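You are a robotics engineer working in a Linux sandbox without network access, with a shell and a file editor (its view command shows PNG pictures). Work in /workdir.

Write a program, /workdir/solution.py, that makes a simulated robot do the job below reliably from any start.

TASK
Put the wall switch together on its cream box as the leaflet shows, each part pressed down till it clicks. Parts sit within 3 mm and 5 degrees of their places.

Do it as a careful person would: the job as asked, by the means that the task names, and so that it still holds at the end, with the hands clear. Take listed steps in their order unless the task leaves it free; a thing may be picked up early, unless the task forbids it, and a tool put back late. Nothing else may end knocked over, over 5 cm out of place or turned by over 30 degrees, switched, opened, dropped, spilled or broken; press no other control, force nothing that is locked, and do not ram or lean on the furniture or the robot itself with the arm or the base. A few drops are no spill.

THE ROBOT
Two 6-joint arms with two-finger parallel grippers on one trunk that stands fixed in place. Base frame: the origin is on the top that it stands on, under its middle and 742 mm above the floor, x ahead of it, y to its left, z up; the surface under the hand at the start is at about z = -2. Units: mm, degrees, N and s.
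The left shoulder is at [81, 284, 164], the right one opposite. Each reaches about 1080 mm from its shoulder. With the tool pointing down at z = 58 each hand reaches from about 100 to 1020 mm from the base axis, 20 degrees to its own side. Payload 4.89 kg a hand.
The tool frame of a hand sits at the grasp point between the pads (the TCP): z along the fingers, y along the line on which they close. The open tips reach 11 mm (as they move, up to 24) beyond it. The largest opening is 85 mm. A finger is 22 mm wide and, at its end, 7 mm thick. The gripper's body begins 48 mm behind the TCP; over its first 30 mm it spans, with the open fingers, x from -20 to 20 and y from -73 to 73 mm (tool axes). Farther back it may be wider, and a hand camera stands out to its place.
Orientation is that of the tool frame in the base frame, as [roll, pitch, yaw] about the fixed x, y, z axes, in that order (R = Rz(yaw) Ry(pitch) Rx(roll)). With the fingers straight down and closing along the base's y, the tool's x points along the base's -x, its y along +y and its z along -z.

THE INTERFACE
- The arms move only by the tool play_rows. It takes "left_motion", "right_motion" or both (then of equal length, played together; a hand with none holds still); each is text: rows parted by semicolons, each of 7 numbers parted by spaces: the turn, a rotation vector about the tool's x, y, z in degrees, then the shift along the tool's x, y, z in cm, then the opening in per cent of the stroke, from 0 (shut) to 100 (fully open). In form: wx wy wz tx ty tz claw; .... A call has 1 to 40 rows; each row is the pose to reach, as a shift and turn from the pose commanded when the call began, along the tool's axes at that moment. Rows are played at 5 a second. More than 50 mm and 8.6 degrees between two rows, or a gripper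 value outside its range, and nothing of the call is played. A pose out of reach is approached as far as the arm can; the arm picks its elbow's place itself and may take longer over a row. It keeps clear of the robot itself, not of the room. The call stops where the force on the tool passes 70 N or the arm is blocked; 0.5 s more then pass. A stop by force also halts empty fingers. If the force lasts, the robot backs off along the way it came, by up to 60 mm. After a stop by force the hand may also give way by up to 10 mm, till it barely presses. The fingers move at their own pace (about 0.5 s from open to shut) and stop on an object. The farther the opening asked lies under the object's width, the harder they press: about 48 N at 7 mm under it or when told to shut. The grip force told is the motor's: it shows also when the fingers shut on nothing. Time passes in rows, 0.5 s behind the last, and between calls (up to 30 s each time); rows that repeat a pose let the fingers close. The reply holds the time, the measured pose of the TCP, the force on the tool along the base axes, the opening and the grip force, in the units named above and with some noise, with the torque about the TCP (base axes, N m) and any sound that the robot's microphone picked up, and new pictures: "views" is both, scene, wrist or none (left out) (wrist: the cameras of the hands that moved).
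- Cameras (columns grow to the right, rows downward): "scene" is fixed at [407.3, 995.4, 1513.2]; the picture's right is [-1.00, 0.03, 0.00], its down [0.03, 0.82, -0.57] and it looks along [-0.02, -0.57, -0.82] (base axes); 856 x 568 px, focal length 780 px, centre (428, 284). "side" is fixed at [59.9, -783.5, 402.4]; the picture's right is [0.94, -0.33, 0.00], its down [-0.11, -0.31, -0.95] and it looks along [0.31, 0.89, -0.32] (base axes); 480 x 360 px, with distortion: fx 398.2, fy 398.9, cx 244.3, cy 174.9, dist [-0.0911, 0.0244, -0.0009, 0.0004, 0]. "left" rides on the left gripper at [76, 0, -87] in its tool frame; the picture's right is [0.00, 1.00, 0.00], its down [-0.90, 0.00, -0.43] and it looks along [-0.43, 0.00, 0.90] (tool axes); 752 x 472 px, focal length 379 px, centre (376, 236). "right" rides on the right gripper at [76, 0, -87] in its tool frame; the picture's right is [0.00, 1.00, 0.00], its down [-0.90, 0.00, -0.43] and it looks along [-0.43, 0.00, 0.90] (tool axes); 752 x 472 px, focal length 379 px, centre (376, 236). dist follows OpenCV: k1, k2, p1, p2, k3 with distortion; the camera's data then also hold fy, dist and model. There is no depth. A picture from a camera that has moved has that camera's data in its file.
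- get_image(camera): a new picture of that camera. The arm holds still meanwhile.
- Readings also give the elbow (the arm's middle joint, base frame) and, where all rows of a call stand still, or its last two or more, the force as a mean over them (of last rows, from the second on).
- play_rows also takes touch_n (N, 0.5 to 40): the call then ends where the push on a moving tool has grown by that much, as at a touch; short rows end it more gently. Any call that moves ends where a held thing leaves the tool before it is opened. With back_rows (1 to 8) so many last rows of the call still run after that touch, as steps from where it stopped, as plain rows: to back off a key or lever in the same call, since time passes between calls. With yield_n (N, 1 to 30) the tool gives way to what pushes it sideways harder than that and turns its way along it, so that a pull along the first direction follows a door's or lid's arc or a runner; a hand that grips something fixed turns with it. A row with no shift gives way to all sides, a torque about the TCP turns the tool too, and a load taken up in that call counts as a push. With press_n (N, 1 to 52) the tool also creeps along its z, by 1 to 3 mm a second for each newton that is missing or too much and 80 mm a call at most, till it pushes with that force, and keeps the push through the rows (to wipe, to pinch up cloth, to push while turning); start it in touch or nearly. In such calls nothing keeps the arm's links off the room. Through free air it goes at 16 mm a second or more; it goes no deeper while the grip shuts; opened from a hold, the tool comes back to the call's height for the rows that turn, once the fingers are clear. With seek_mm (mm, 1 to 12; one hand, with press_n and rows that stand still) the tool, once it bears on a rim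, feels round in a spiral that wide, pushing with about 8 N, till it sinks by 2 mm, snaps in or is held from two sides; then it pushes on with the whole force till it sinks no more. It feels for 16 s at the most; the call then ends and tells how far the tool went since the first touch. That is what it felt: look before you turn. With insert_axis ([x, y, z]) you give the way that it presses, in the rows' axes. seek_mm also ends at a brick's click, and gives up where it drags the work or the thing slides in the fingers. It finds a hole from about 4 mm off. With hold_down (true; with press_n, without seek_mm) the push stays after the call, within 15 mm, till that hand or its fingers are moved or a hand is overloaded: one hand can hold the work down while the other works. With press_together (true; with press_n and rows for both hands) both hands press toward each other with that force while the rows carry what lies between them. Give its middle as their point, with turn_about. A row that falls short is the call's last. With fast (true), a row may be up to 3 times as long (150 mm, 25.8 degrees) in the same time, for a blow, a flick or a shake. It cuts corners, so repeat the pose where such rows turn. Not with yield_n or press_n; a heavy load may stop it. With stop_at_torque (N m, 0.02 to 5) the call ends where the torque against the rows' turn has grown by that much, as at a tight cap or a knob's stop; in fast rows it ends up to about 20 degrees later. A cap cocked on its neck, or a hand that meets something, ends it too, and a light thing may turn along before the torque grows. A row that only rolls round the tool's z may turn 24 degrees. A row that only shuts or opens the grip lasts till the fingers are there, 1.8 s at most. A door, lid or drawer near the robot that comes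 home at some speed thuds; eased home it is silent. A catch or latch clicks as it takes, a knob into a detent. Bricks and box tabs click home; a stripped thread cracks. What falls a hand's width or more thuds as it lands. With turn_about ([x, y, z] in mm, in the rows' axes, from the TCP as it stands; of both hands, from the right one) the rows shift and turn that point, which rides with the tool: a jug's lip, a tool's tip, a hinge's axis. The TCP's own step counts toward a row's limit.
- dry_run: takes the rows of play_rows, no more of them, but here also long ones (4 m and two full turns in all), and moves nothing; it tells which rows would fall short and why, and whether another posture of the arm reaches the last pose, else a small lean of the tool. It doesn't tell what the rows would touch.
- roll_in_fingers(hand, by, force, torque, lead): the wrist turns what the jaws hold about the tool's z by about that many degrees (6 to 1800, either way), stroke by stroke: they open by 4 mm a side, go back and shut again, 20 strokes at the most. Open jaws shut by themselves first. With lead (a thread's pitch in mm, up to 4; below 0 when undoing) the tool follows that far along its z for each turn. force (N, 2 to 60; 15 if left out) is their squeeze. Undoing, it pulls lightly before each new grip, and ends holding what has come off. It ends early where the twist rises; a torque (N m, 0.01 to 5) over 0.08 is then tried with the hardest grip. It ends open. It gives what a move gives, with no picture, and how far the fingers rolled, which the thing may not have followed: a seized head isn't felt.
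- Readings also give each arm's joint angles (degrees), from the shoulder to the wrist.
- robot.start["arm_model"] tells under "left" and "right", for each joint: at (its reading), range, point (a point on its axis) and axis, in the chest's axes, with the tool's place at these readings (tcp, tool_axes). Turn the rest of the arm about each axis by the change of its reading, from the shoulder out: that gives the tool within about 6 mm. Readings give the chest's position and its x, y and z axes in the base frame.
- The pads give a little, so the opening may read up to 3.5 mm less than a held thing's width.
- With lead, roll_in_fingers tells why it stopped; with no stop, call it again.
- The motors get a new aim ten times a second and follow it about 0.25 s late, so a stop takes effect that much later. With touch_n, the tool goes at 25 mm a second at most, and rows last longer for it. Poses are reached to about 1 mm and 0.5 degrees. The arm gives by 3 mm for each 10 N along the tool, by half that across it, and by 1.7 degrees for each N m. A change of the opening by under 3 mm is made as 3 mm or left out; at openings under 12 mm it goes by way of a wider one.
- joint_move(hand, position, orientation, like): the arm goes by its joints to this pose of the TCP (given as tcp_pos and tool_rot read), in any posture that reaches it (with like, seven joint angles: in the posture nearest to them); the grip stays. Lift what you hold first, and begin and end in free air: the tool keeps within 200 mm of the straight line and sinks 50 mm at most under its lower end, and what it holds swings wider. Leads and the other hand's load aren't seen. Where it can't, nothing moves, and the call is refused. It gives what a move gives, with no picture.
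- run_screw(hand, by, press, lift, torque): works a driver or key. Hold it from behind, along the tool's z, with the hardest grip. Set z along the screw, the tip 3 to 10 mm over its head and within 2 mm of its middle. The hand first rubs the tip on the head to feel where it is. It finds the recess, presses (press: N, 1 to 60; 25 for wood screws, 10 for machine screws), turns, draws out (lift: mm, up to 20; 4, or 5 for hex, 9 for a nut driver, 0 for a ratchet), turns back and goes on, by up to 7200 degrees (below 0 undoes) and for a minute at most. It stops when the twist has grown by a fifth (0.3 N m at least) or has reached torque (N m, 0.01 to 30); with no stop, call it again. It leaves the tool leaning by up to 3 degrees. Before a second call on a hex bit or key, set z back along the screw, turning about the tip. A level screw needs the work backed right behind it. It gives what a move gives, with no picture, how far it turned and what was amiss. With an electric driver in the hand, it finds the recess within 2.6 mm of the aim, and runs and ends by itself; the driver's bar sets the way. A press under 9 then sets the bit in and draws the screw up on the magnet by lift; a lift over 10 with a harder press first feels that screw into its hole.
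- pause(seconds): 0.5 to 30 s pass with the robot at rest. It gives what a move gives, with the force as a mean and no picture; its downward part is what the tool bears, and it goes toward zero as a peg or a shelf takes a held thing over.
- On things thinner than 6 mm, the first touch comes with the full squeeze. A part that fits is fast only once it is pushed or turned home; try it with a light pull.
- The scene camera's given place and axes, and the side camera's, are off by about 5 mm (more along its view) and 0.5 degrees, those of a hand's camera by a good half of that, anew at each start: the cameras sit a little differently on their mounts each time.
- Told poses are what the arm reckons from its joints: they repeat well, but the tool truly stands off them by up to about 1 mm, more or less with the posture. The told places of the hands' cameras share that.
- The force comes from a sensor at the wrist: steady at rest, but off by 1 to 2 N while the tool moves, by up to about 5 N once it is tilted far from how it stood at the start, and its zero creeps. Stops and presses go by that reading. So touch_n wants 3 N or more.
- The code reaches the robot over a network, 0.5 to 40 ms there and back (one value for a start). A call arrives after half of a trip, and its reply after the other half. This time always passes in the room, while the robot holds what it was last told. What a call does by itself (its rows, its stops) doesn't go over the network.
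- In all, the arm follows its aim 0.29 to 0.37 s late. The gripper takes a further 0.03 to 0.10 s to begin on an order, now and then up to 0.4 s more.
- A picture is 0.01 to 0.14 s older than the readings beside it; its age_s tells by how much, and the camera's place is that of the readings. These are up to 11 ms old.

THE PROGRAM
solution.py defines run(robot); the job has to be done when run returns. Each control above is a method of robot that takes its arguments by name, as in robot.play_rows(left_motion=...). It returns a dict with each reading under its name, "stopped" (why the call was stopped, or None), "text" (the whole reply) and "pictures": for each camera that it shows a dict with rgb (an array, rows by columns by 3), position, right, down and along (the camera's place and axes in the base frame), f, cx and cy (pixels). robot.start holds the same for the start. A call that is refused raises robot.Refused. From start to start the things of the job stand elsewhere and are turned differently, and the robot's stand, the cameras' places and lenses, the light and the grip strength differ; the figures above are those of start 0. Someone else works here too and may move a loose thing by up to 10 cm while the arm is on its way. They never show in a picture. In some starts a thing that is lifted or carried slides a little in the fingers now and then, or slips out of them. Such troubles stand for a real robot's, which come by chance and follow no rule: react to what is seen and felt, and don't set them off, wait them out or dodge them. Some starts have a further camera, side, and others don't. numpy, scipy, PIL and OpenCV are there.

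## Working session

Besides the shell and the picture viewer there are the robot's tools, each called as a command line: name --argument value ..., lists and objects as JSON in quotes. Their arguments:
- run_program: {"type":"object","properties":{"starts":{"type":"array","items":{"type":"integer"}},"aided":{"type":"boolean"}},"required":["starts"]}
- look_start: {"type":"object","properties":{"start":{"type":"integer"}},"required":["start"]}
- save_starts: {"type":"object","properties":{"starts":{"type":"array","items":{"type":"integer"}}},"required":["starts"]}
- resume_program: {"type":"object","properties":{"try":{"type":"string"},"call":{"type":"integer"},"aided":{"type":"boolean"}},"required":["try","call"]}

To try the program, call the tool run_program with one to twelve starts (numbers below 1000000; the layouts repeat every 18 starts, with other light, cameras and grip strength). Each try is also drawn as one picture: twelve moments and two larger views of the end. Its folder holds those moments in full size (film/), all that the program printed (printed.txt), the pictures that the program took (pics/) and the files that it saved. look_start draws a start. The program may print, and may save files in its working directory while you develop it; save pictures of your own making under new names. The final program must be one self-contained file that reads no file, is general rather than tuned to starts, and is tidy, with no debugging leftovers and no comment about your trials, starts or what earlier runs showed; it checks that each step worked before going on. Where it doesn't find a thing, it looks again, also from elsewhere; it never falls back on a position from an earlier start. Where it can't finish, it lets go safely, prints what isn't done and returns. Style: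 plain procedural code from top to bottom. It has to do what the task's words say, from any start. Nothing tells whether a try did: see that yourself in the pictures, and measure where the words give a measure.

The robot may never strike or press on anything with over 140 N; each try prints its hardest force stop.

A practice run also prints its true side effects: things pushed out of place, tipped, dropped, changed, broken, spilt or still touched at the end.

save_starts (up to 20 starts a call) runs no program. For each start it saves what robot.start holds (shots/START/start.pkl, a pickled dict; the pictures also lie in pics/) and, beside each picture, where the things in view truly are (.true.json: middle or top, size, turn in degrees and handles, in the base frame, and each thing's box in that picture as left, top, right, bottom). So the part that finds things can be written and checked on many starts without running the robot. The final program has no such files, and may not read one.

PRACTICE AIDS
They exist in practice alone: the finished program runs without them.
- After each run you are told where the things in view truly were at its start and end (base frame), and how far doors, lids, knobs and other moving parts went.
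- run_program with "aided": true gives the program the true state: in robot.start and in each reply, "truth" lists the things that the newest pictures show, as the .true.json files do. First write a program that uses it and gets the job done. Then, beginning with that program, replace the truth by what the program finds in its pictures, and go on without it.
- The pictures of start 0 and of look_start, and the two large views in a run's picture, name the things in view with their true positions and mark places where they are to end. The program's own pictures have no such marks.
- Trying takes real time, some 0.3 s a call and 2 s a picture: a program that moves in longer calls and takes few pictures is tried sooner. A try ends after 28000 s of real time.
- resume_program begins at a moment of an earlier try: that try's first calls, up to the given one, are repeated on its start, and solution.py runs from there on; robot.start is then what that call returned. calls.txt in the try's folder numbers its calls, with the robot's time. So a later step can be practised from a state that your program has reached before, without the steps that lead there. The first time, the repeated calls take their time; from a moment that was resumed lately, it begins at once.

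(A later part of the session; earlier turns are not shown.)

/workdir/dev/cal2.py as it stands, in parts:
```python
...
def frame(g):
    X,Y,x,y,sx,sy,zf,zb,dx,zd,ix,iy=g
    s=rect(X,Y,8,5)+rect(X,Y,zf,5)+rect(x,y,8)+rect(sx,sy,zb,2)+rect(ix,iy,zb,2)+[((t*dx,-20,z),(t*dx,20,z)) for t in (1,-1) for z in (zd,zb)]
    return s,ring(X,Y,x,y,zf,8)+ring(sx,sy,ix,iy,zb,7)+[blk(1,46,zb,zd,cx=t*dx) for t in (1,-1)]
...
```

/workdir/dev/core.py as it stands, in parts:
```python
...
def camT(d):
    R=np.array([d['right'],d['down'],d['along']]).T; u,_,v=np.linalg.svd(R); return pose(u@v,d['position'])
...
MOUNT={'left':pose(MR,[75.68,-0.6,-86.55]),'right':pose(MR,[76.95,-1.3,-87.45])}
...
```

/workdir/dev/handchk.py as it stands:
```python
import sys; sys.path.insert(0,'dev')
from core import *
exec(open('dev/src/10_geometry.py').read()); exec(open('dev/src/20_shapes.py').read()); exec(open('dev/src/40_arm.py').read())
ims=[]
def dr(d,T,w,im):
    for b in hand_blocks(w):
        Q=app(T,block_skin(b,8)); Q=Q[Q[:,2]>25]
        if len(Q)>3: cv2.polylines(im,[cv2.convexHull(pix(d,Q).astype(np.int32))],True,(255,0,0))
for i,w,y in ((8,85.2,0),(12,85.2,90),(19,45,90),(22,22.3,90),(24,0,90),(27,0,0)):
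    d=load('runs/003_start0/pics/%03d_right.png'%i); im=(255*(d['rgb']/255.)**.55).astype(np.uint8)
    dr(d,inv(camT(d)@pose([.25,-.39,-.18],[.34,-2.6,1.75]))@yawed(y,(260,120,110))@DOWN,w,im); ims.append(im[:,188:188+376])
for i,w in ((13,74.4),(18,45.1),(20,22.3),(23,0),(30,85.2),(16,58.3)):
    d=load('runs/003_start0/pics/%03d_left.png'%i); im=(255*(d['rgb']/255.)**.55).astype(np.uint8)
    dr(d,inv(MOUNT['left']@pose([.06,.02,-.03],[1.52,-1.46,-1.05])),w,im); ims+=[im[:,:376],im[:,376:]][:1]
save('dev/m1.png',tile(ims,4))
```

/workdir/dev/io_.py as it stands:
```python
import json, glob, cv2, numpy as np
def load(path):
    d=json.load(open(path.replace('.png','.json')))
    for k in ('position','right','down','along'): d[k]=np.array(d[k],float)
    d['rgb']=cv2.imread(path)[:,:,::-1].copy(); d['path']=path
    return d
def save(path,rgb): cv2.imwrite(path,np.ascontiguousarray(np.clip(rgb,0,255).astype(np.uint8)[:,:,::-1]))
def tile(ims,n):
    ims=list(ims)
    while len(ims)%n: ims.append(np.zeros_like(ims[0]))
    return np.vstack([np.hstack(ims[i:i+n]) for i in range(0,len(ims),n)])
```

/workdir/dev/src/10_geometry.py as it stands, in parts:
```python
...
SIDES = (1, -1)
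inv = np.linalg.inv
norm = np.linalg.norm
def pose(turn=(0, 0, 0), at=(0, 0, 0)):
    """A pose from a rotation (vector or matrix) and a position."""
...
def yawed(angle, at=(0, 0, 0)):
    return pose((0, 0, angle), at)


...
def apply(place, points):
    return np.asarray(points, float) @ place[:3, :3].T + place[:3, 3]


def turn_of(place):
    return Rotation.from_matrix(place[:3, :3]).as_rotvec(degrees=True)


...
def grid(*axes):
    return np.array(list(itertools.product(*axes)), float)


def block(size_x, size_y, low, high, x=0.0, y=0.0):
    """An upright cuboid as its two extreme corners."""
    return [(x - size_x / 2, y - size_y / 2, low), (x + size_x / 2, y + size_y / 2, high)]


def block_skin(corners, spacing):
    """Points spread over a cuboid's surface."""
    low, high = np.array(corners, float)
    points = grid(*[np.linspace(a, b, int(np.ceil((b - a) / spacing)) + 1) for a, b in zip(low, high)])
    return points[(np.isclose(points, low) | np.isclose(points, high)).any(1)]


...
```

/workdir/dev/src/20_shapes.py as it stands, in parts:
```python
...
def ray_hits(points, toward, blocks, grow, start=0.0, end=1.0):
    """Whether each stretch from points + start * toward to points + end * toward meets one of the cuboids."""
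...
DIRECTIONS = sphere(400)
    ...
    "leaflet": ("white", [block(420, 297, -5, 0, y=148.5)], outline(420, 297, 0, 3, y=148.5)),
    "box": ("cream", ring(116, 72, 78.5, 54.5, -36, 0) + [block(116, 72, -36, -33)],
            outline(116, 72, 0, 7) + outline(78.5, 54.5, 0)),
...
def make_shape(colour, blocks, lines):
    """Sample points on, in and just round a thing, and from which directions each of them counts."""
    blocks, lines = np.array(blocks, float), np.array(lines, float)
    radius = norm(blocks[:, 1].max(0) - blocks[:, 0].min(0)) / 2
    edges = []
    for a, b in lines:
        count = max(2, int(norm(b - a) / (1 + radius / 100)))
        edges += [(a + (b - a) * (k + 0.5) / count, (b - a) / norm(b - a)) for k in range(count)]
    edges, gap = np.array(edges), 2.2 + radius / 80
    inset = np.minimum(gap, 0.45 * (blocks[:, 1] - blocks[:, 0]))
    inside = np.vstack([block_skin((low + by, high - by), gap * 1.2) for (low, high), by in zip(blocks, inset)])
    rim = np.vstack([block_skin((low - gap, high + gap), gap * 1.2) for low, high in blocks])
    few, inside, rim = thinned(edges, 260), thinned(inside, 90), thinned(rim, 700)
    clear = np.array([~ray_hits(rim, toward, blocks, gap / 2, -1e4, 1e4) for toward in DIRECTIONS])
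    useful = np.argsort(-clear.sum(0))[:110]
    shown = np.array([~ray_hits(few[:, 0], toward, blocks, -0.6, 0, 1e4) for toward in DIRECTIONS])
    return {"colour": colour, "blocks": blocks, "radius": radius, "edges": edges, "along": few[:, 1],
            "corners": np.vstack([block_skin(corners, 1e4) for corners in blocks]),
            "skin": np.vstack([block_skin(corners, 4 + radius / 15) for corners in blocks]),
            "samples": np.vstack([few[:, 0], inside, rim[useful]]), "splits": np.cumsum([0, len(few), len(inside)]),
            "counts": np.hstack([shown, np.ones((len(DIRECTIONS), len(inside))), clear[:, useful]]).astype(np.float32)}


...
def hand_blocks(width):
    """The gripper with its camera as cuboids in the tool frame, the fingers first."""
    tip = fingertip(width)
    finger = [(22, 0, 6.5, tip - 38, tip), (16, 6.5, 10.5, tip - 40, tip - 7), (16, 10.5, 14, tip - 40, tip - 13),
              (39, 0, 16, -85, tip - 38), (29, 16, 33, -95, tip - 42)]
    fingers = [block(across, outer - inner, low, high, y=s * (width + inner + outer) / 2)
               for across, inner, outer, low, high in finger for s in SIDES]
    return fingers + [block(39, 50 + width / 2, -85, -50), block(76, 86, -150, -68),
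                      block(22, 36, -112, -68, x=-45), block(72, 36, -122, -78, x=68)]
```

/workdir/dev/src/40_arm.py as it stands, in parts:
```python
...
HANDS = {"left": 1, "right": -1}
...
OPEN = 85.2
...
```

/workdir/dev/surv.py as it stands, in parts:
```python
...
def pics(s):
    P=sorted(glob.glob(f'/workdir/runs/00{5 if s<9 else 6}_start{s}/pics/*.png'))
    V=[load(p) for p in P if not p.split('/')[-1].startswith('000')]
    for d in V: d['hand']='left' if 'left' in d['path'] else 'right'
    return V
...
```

View /workdir/dev/m1.png

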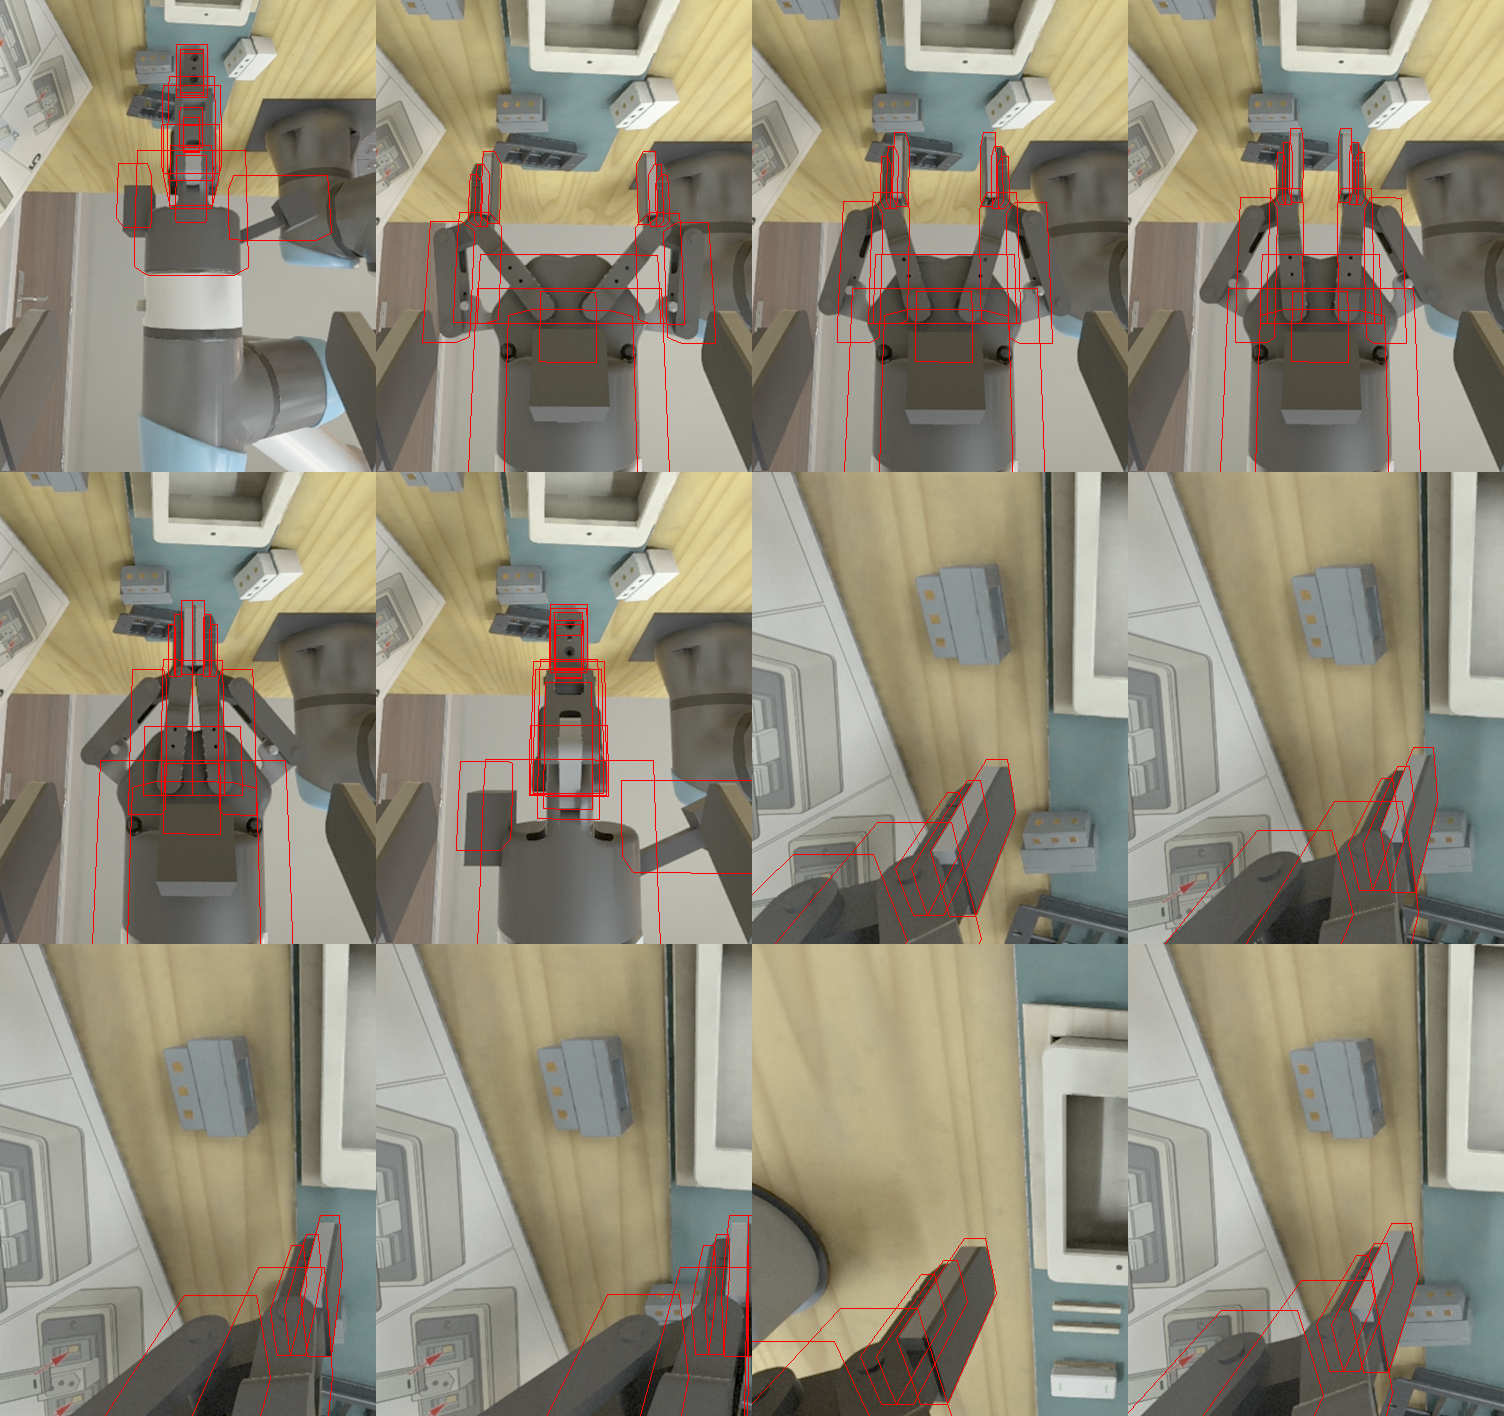

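```bash
cd /workdir && python - <<'E'
p='dev/src/20_shapes.py'; s=open(p).read()
i=s.index('    finger = [(22')
s=s[:i]+'''    finger = [(22, 0, 6.5, tip - 38, tip - 2.5), (17, 0, 6.5, tip - 4, tip), (15, 6.5, 10.5, tip - 40, tip - 6.5),
              (15, 10.5, 13.5, tip - 40, tip - 12), (15, 0, 15, tip - 56, tip - 38), (15, 15, 21, tip - 58, tip - 42),
              (27, 19, 34, tip - 62, tip - 44), (36, 0, 14, -88, tip - 50), (27, 19, 66 - 0.4 * width, -95, tip - 60)]
    fingers = [block(across, outer - inner, low, high, y=s * (width + inner + outer) / 2)
               for across, inner, outer, low, high in finger for s in SIDES]
    return fingers + [block(39, 86, -96, -50), block(76, 76, -150, -94), block(27, 42, -124, -80, x=-44),
                      block(36, 16, -128, -98, x=48), block(44, 36, -122, -78, x=83)]
'''
open(p,'w').write(s)
E
python dev/handchk.py
```

```text
(no output)
```

View /workdir/dev/m1.png

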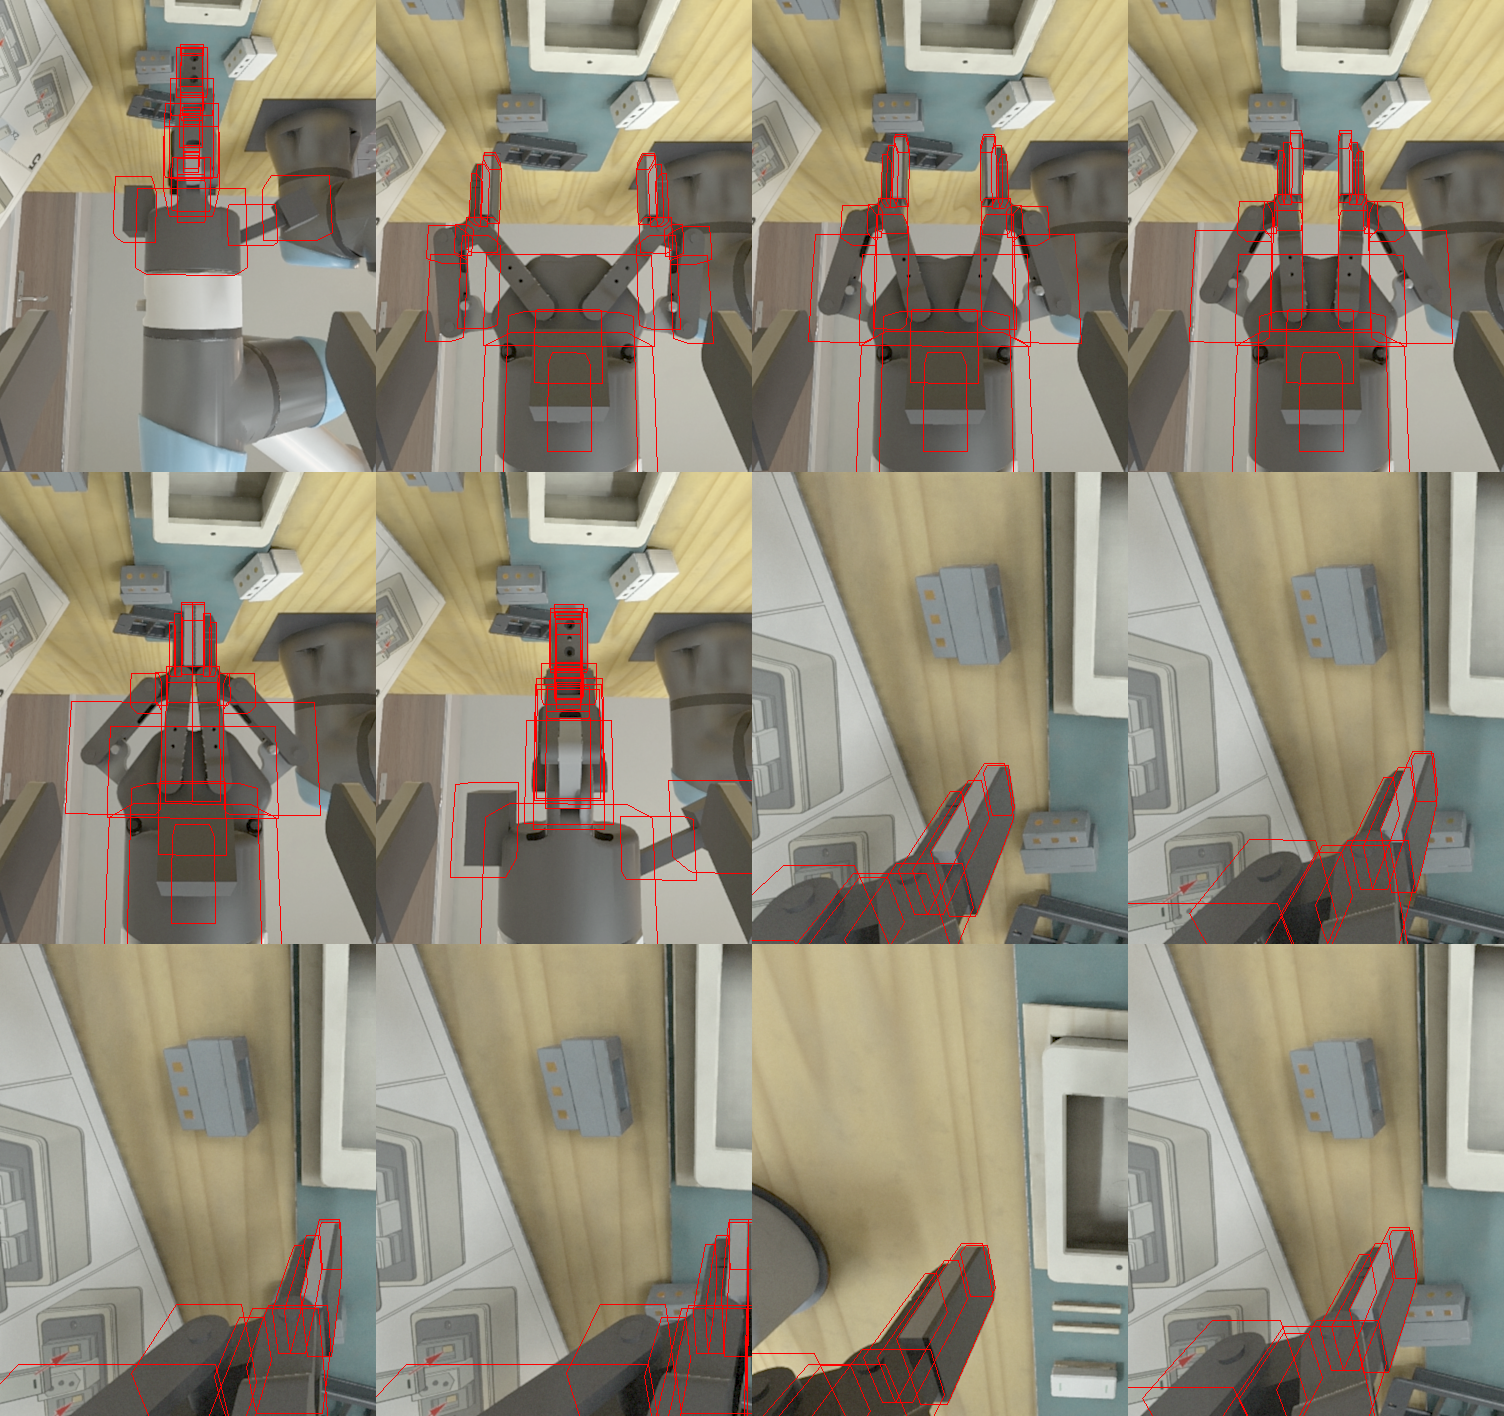

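```bash
cd /workdir && python - <<'E'
p='dev/src/20_shapes.py'; s=open(p).read()
s=s.replace('"box": ("cream",','"box": (None,')
s=s.replace('''    radius = norm(blocks[:, 1].max(0) - blocks[:, 0].min(0)) / 2
''','''    middle = (lines.max((0, 1)) + lines.min((0, 1))) / 2
    radius = norm(lines - middle, axis=2).max()
''')
s=s.replace('''"radius": radius, "edges": edges, "along": few[:, 1],
            "corners"''','''"middle": middle, "radius": radius,
            "edges": edges, "along": few[:, 1].astype(np.float32),
            "corners"''')
s=s.replace('np.vstack([few[:, 0], inside, rim[useful]]), "splits"','np.vstack([few[:, 0], inside, rim[useful]]).astype(np.float32),\n            "splits"')
open(p,'w').write(s)
E
cat > dev/src/50_vision.py <<'E'


# ---------------------------------------------------------------- seeing

# How well a brightness, relative to the bench round it, suits each colour of plastic.
TONES = {"white": ((-0.7, -0.2, 0.2), (0, 0.5, 1)),
         "grey": ((-1.0, -0.45, 0.12, 0.42), (0.2, 1, 1, 0)),
         "black": ((-0.35, 0.25), (1, 0))}


def ramp(values, zero, one):
    return np.clip((values - zero) / (one - zero), 0, 1)


def smooth(image, sigma):
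    return cv2.GaussianBlur(image, (0, 0), sigma)


def pixels(view, points):
    """Where points, given in the camera's frame, lie in its picture."""
    return points[..., :2] / np.maximum(points[..., 2:], 1) * view["f"] + view["centre"]


def sample(image, spots):
    """The image's values at a two-dimensional array of spots; zero outside it."""
    return cv2.remap(image, spots.astype(np.float32), None, cv2.INTER_LINEAR)


def chroma(rgb):
    light = np.log(smooth(rgb.astype(np.float32), 1.0) + 6)
    return light[..., ::2] - light[..., 1:2]


def strokes(image):
    """Thin edges, each pixel holding its strength times the cosine and sine of twice its direction."""
    along_x, along_y = (cv2.Sobel(image, -1, dx, 1 - dx, scale=1 / 8) for dx in (1, 0))
    xx, yy, xy = (np.einsum("ijk,ijk->ij", a, b) for a, b in ((along_x,) * 2, (along_y,) * 2, (along_x, along_y)))
    strength, twice = np.sqrt(np.hypot(xx - yy, 2 * xy)), np.arctan2(2 * xy, xx - yy)
    spots = np.dstack(np.meshgrid(*(np.arange(size, dtype=np.float32) for size in strength.shape[::-1])))
    across = np.dstack([np.cos(twice / 2), np.sin(twice / 2)])
    crest = (strength >= sample(strength, spots + across)) & (strength > sample(strength, spots - across))
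    return -np.dstack([np.cos(twice), np.sin(twice)]) * (crest * ramp(strength, 0.02, 0.08))[..., None]


def plain_view(picture, mount):
    """A picture prepared for matching edges."""
    axes = Rotation.from_matrix(np.column_stack([picture[axis] for axis in ("right", "down", "along")]))
    image = smooth(picture["rgb"].astype(np.float32), 0.6)
    return {"place": pose(axes.as_matrix(), picture["position"]) @ mount, "f": np.float32(picture["f"]),
            "centre": np.float32([picture["cx"] - 0.5, picture["cy"] - 0.5]), "image": image,
            "strokes": strokes(np.log(image + 25)), "free": np.ones(image.shape[:2], np.uint8)}


def learn_colours(pictures):
    """The hues that one camera gives to colourless things, the board and the bench, and the board's darkness."""
    hues = np.vstack([chroma(picture["rgb"])[::6, ::6].reshape(-1, 2) for picture in pictures])
    light = np.log(np.concatenate([picture["rgb"][::6, ::6, 1].ravel() for picture in pictures]) + 15.0)
    centres = np.array([(-0.03, 0.0), (-0.36, 0.0), np.percentile(hues, (70, 30), axis=0).diagonal()])
    for _ in range(6):
        nearest = norm(hues[:, None] - centres, axis=2).argmin(1)
        centres = np.array([np.median(hues[nearest == k], axis=0) if (nearest == k).any() else centres[k]
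                            for k in range(3)])
    darker = np.median(light[nearest == 2]) - np.median(light[nearest == 1]) if (nearest == 1).any() else 0.4
    return centres, darker


def add_colours(view, picture, centres, darker):
    """Adds maps of what is teal, what is colourless, and how bright each spot is for the light it lies in."""
    shares = (chroma(picture["rgb"]) - np.float32(centres[0])) @ np.float32(inv(centres[1:] - centres[0]))
    teal, wood = ramp(shares[..., 0], 0.35, 0.6), ramp(shares[..., 1], 0.2, 0.4)
    light = np.log(view["image"][..., 1] + 15)
    bench = teal + ramp(shares[..., 1], 0.6, 0.8)
    sums = np.dstack([bench * (light + np.float32(darker) * (teal - 0.5)), bench])
    sums = smooth(cv2.resize(sums, None, fx=1 / 8, fy=1 / 8, interpolation=cv2.INTER_AREA), 5)
    sums += 0.01 * sums.mean((0, 1)) + 1e-9
    view.update(teal=teal, colourless=(1 - teal) * (1 - wood),
                tone=light - cv2.resize(sums[..., 0] / sums[..., 1], light.shape[::-1]))


def colour_map(view, colour):
    if colour in TONES:
        return view["colourless"] * np.interp(view["tone"], *TONES[colour]).astype(np.float32)
    return view[colour] if colour else np.zeros(view["free"].shape, np.float32)


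def hulls(place, blocks):
    """Cuboids as clouds of points in the base frame."""
    return [apply(place, block_skin(corners, 40)) for corners in blocks]


def without(views, clouds, margin=1):
    """The views with all that these convex clouds of points cover taken out of account."""
    result = []
    for view in views:
        free, to_camera = view["free"].copy(), inv(view["place"])
        for cloud in clouds:
            points = apply(to_camera, cloud)
            points = points[points[:, 2] > 15]
            if len(points) > 2:
                hull = cv2.convexHull(np.rint(pixels(view, points)).astype(np.int32))
                cv2.fillConvexPoly(free, hull, 0)
                cv2.polylines(free, [hull], True, 0, 2 * margin + 1)
        result.append({**view, "free": free})
    return result


def layered(views, colour, blur):
    """The views, each with an image that holds its edges and one colour, blurred, and what is in sight."""
    result = []
    for view in views:
        edges = smooth(view["strokes"], blur) * np.float32(2.5 * blur)
        edges /= np.maximum(1, np.hypot(edges[..., :1], edges[..., 1:]))
        free = view["free"].astype(np.float32)
        layers = np.dstack([edges, smooth(colour_map(view, colour), blur / 2), free]) * free[..., None]
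        result.append({**view, "layers": layers})
    return result


def in_sight(shape, view, seen):
    """Which of these poses, given in the camera's frame, put the thing at least partly into the picture."""
    middle = seen[:, :3, :3] @ shape["middle"] + seen[:, :3, 3]
    return (np.abs(middle[:, :2]) < middle[:, 2:] * view["centre"] / view["f"] + shape["radius"]).all(1)


def rate(shape, views, places):
    """How well the layered views show a thing at each of these poses, from about 0 to 1."""
    hits, weights = np.zeros((2, len(places), 3))
    edges = shape["splits"][1]
    for view in views:
        seen = (inv(view["place"]) @ places).astype(np.float32)
        rows = np.flatnonzero(in_sight(shape, view, seen))
        if not len(rows):
            continue
        turns, shifts = seen[rows, :3, :3].transpose(0, 2, 1), seen[rows, :3, 3]
        eyes = -np.einsum("nij,nj->ni", turns, shifts) - shape["middle"]
        points, along = shape["samples"] @ turns + shifts[:, None], shape["along"] @ turns
        values = sample(view["layers"], pixels(view, points))
        weight = shape["counts"][np.argmax(eyes @ DIRECTIONS.T, axis=1)] * values[..., 3]
        depthward = along[..., 2] / np.maximum(points[:, :edges, 2], 1)
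        x, y = (along[..., k] - points[:, :edges, k] * depthward for k in (0, 1))
        length = np.hypot(x, y) + 1e-6
        found = values[..., 2]
        found[:, :edges] = (values[:, :edges, 0] * (x * x - y * y) + values[:, :edges, 1] * 2 * x * y) / length ** 2
        weight[:, :edges] *= length
        hits[rows] += np.add.reduceat(found * weight, shape["splits"], axis=1)
        weights[rows] += np.add.reduceat(weight, shape["splits"], axis=1)
    on_edge, inside, rim = (hits / (weights + 0.15 * np.add.reduceat(shape["counts"].mean(0), shape["splits"]))).T
    return 0.6 * on_edge + 0.4 * (inside - rim) if shape["colour"] else on_edge


def nudged(places, steps):
    """Poses turned about their own origins by the first three numbers of a step and shifted by the rest."""
    result = np.array(np.broadcast_to(places, (len(steps), 4, 4)))
    result[:, :3, :3] = Rotation.from_rotvec(steps[:, :3], degrees=True).as_matrix() @ result[:, :3, :3]
    result[:, :3, 3] += steps[:, 3:]
    return result


def nearest_edges(view, spots, across, reach):
    """How far along across the nearest clear edge lies from each spot, and how clear it is."""
    offsets = np.arange(-reach - 1, reach + 1.01, 0.5)
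    track = spots[:, None] + offsets[:, None] * across[:, None]
    profile = sum(sample(view["image"], track + k * across[:, None, ::-1] * (1, -1)) for k in (-1.5, 0, 1.5)) / 3
    slope = norm(profile[:, 2:] - profile[:, :-2], axis=2) / (profile.mean((1, 2))[:, None] + 25)
    before, here, after, offsets = slope[:, :-2], slope[:, 1:-1], slope[:, 2:], offsets[2:-2]
    merit = (here > before) * (here >= after) * np.minimum(here, 0.25) ** 0.7 * np.exp(-1.4 * (offsets / reach) ** 2)
    best = np.arange(len(spots)), merit.argmax(1)
    between = (before[best] - after[best]) / np.minimum(before[best] - 2 * here[best] + after[best], -1e-6)
    return offsets[best[1]] + np.clip(between, -1, 1) / 4, (merit[best] > 0) * ramp(here[best], 0.025, 0.1)


def fit(shape, views, place, spread, reaches=(5, 4, 3, 2, 2)):
    """Draws a pose onto the edges in the views; spread tells how freely it may turn and shift."""
    total, start = np.zeros(6), place
    firmness = np.maximum(spread, 1e-3) ** -2.0
    for reach in reaches:
        rows = []
        for view in views:
            seen = inv(view["place"]) @ place
            points = apply(seen, shape["edges"][:, 0])
            shown = np.flatnonzero(sample(view["free"], pixels(view, points)[None])[0] * (points[:, 2] > 15))
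            own = shape["edges"][shown, 0]
            shown = shown[~ray_hits(own, inv(seen)[:3, 3] - own, shape["blocks"], -0.6)]
            if len(shown) < 5:
                continue
            points = points[shown]
            spots = pixels(view, points)
            along = pixels(view, points + shape["edges"][shown, 1] @ seen[:3, :3].T) - spots
            across = along[:, ::-1] * (1, -1) / (norm(along, axis=1, keepdims=True) + 1e-9)
            depthward = -np.sum(across * points[:, :2], axis=1) / points[:, 2]
            pull = np.column_stack([across, depthward]) * view["f"] / points[:, 2:] @ view["place"][:3, :3].T
            twist = np.radians(np.cross(shape["edges"][shown, 0] @ place[:3, :3].T, pull))
            rows.append(np.column_stack([twist, pull, *nearest_edges(view, spots, across, reach)]))
        if not rows:
            break
        rows, step = np.vstack(rows), np.zeros(6)
        effect, offset, clear = rows[:, :6], rows[:, 6], rows[:, 7]
        for share in (0.6, 0.6, 0.25, 0.25, 0.25):
            weight = clear / (1 + ((offset - effect @ step) / (share * reach)) ** 2) ** 2 / 2
            step = np.linalg.solve(effect.T * weight @ effect + np.diag(firmness),
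                                   effect.T @ (weight * offset) - firmness * total)
        total += step
        place = nudged(start, total[None])[0]
    return place


def distinct(shape, places, scores, count):
    """The best poses, leaving out those that fill nearly the same room as a better one."""
    chosen, outlines = [], np.zeros((0, len(shape["corners"]), 3))
    for place in places[np.argsort(-scores)[:20 * count]]:
        twins = [apply(place @ yawed(angle), shape["corners"]) for angle in (0, 180)]
        if all((np.abs(outlines - twin).max((1, 2)) > 3).all() for twin in twins):
            chosen.append(place)
            outlines = np.vstack([outlines, twins[:1]])
        if len(chosen) == count:
            break
    return np.array(chosen)


def search(shape, views, starts, spread, blur=3.0, count=40):
    """The pose near any of the starts at which the views show a thing best, and how well they do."""
    random, spread, places = np.random.default_rng(0), np.array(spread, float), np.array(starts)
    views = [view for view in views if in_sight(shape, view, inv(view["place"]) @ places).any()]
    coarse, fine = layered(views, shape["colour"], blur), layered(views, shape["colour"], 1.0)
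    places = distinct(shape, places, rate(shape, coarse, places), count)
    for scale in (1, 1, 0.6, 0.35):
        steps = random.normal(size=(len(places), 30, 6)) * spread * scale
        steps[:, 0] = 0
        trials = nudged(np.repeat(places, 30, axis=0), steps.reshape(-1, 6))
        scores = rate(shape, coarse, trials).reshape(-1, 30)
        places, scores = trials[30 * np.arange(len(places)) + scores.argmax(1)], scores.max(1)
    places = np.array([fit(shape, views, place, spread) for place in distinct(shape, places, scores, count // 5 + 1)])
    best = places[rate(shape, fine, places).argmax()]
    places = np.array([fit(shape, views, best, spread, (2, 2))]
                      + [fit(shape, views, place, spread) for place in nudged(best, random.normal(size=(4, 6)) * spread / 2)])
    scores = rate(shape, fine, places)
    return places[scores.argmax()], scores.max()


def find_mount(pictures, tool):
    """How a camera truly sits against its told place, from where it sees the pads of its open fingers."""
    views = [plain_view(picture, np.eye(4)) for picture in pictures]
    face, tip = OPEN / 2, 10.4
    pad = np.array([[(-11, 0, -30), (-11, 0, -4)], [(-7, 0, 0), (7, 0, 0)], [(11, 1, -3.3), (11, 6, -3.3)],
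                    [(11, 6.43, -36), (11, 6.43, -4)], [(11, 1.31, -36), (11, 1.31, -4)],
                    [(11, 2, -37.6), (11, 6.5, -37.6)]]) + (0, face, tip)
    lines = apply(inv(views[-1]["place"]) @ tool, np.vstack([pad, pad * (1, -1, 1)]))
    shifts = grid(*[np.arange(-10, 10.1, 1.25)] * 3)
    place, score = search(make_shape(None, [block(1, 1, -9, -8)], lines),
                          [{**view, "place": np.eye(4)} for view in views],
                          [pose(at=shift) for shift in shifts], (0.25, 0.25, 0.25, 0.7, 0.7, 0.7))
    return inv(place), score
E
cat > dev/off.py <<'E'
import sys,time,pickle,glob; sys.path.insert(0,'/workdir/dev')
from io_ import *
import surv
for f in sorted(glob.glob('/workdir/dev/src/*.py')): exec(compile(open(f).read(),f,'exec'))
np.set_printoptions(precision=2,suppress=True,linewidth=200)
def overlay(view,shape,place,out=300,g=.8,half=None,text=''):
    seen=inv(view['place'])@place; P=shape['edges'][:,0]; ok=~ray_hits(P,inv(seen)[:3,3]-P,shape['blocks'],-.6); U=pixels(view,apply(seen,P))
    u=(U.min(0)+U.max(0))/2
    if half is None: half=(U.max(0)-U.min(0)).max()/2*1.2+6
    s=out/(2*half); M=np.array([[s,0,out/2-s*u[0]],[0,s,out/2-s*u[1]]])
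    img=view['image'].copy(); img[view['free']==0]*=(.8,.8,1.2)
    im=(255*(np.clip(cv2.warpAffine(img,M,(out,out),flags=cv2.INTER_CUBIC),0,255)/255.)**g).astype(np.uint8)
    for q in U[ok]: cv2.circle(im,tuple(np.round((M[:,:2]@q+M[:,2])*16).astype(int)),10,(255,0,0),-1,cv2.LINE_AA,4)
    cv2.putText(im,text,(3,14),0,.5,(0,0,0),3); cv2.putText(im,text,(3,14),0,.5,(255,255,0),1)
    return im
E
python - <<'E'
exec(open('/workdir/dev/off.py').read())
R={}
for s in range(18):
    V=surv.pics(s); line_=''
    for h in HANDS:
        P=[d for d in V if d['hand']==h]; t=time.time()
        tool=surv.camT(P[-1])@inv(surv.MOUNT[h])
        E,sc=find_mount(P[1::2],tool); c=learn_colours(P); R[s,h]=(E,c)
        print(s,h[0],turn_of(E),E[:3,3],round(sc,2),c[0].ravel(),round(c[1],2),round(time.time()-t,1))
pickle.dump(R,open('dev/survcal.pkl','wb'))
E
```

```text
0 l [ 0.17 -0.04  0.03] [ 1.71 -1.29 -1.08] 0.8 [-0.02 -0.05 -0.3  -0.02  0.12 -0.43] 0.32 0.4
0 r [-0.16 -0.21 -0.32] [-0.16 -3.28  1.98] 0.79 [-0.   -0.08 -0.3  -0.01  0.12 -0.56] 0.42 0.3
1 l [ 0.09 -0.1   0.03] [-0.51 -0.64 -3.44] 0.78 [ 0.11 -0.01 -0.23 -0.01  0.28 -0.46] 0.26 0.4
1 r [0.19 0.05 0.25] [ 1.77 -0.79 -2.67] 0.81 [ 0.07 -0.06 -0.27 -0.06  0.22 -0.48] 0.54 0.3
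2 l [ 0.08  0.19 -0.05] [1.25 3.03 0.96] 0.8 [-0.04 -0.07 -0.36 -0.05  0.1  -0.53] 0.4 0.3
2 r [0.25 0.08 0.2 ] [1.98 0.04 1.48] 0.81 [-0.02 -0.04 -0.36  0.01  0.13 -0.61] 0.59 0.3
3 l [ 0.1  -0.21  0.06] [0.58 0.84 4.29] 0.81 [-0.05 -0.06 -0.36 -0.05  0.05 -0.55] 0.36 0.3
3 r [ 0.04  0.14 -0.01] [ 0.61  0.86 -4.8 ] 0.81 [-0.14 -0.01 -0.45  0.   -0.03 -0.5 ] 0.36 0.4
4 l [ 0.03  0.14 -0.13] [-1.51 -1.01  0.74] 0.83 [-0.07 -0.09 -0.38 -0.09  0.14 -0.4 ] 0.26 0.3
4 r [ 0.13  0.03 -0.16] [3.64 2.77 0.6 ] 0.81 [-0.03 -0.12 -0.3  -0.09  0.16 -0.4 ] 0.5 0.3
5 l [ 0.02  0.19 -0.21] [-0.42  1.34 -3.28] 0.81 [-0.08  0.08 -0.45  0.1   0.11 -0.23] 0.24 0.3
5 r [-0.13  0.03  0.05] [ 2.36  2.   -2.35] 0.8 [-0.01  0.06 -0.37  0.08  0.17 -0.27] 0.47 0.3
6 l [0.27 0.06 0.1 ] [ 2.33 -1.41  1.88] 0.79 [-0.04  0.02 -0.29  0.07  0.05 -0.45] 0.2 0.4
6 r [ 0.   -0.06  0.01] [-1.86  1.87  3.21] 0.81 [-0.1  -0.15 -0.4  -0.08 -0.   -0.72] 0.48 0.4
7 l [0.22 0.16 0.51] [0.61 0.59 1.75] 0.78 [ 0.07  0.03 -0.2   0.05  0.2  -0.3 ] 0.26 0.4
7 r [ 0.25  0.35 -0.14] [-0.02  0.25  5.48] 0.82 [-0.06 -0.04 -0.32 -0.02  0.06 -0.4 ] 0.62 0.4
8 l [-0.19 -0.1  -0.09] [-0.02 -3.63 -4.66] 0.8 [ 0.02  0.07 -0.26  0.09  0.3  -0.26] 0.2 0.4
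8 r [ 0.05 -0.11 -0.21] [ 0.58 -0.27 -2.87] 0.79 [-0.02  0.07 -0.35  0.08  0.29 -0.33] 0.41 0.4
9 l [ 0.13  0.14 -0.23] [ 1.57  0.86 -3.05] 0.81 [ 0.    0.01 -0.29  0.02  0.16 -0.32] 0.03 0.4
9 r [-0.07  0.12 -0.03] [2.48 1.29 2.17] 0.8 [-0.03 -0.03 -0.28  0.    0.1  -0.35] 0.35 0.4
10 l [0.06 0.09 0.19] [ 0.42 -0.87 -2.48] 0.81 [-0.02 -0.04 -0.34 -0.04  0.2  -0.45] 0.16 0.4
10 r [ 0.2  -0.13 -0.3 ] [ 6.08  1.54 -5.47] 0.8 [-0.01  0.05 -0.31  0.08  0.2  -0.35] 0.2 0.4
11 l [-0.1   0.19  0.08] [-1.37 -1.42  3.9 ] 0.79 [-0.01 -0.01 -0.34  0.01  0.09 -0.84] 0.34 0.4
11 r [ 0.07 -0.14 -0.22] [ 0.33 -2.67 -1.67] 0.8 [-0.14 -0.01 -0.41  0.02 -0.07 -0.71] 0.57 0.4
12 l [0.09 0.1  0.28] [ 1.4  -1.99 -1.92] 0.8 [ 0.02  0.03 -0.3   0.07  0.2  -0.45] 0.2 0.5
12 r [-0.03  0.3  -0.06] [ 3.24  1.11 -1.13] 0.8 [-0.04  0.01 -0.37  0.06  0.14 -0.53] 0.47 0.4
13 l [0.34 0.18 0.17] [ 2.48  0.87 -6.8 ] 0.81 [ 0.07 -0.04 -0.22  0.    0.31 -0.41] 0.19 0.4
13 r [-0.01 -0.03  0.2 ] [ 4.02 -1.25  0.74] 0.8 [-0.05 -0.02 -0.38  0.05  0.2  -0.46] 0.36 0.4
14 l [-0.1   0.22  0.06] [ 2.16 -0.84  2.82] 0.8 [-0.07  0.04 -0.4   0.12  0.06 -0.39] 0.21 0.4
14 r [ 0.28 -0.38  0.04] [4.06 2.61 0.94] 0.81 [-0.08 -0.   -0.44  0.03  0.06 -0.53] 0.44 0.4
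15 l [ 0.3  -0.01  0.33] [0.39 0.87 2.46] 0.81 [-0.06 -0.05 -0.37 -0.03  0.04 -0.56] 0.35 0.4
15 r [ 0.27 -0.13  0.19] [ 2.27  0.74 -3.48] 0.79 [-0.08 -0.04 -0.38 -0.06  0.05 -0.52] 0.37 0.4
16 l [ 0.12  0.05 -0.13] [0.98 1.55 4.99] 0.81 [-0.05 -0.08 -0.4  -0.07  0.03 -0.6 ] 0.33 0.4
16 r [0.29 0.2  0.2 ] [-1.31  3.17 -3.3 ] 0.8 [-0.03 -0.07 -0.38 -0.05  0.07 -0.58] 0.6 0.4
17 l [-0.17 -0.01 -0.06] [-3.23 -1.06  1.24] 0.8 [-0.06 -0.14 -0.4  -0.15  0.07 -0.65] 0.32 0.4
17 r [ 0.46 -0.13 -0.09] [-1.35  0.91 -0.15] 0.8 [-0.02 -0.14 -0.33 -0.12  0.1  -0.59] 0.48 0.5
```

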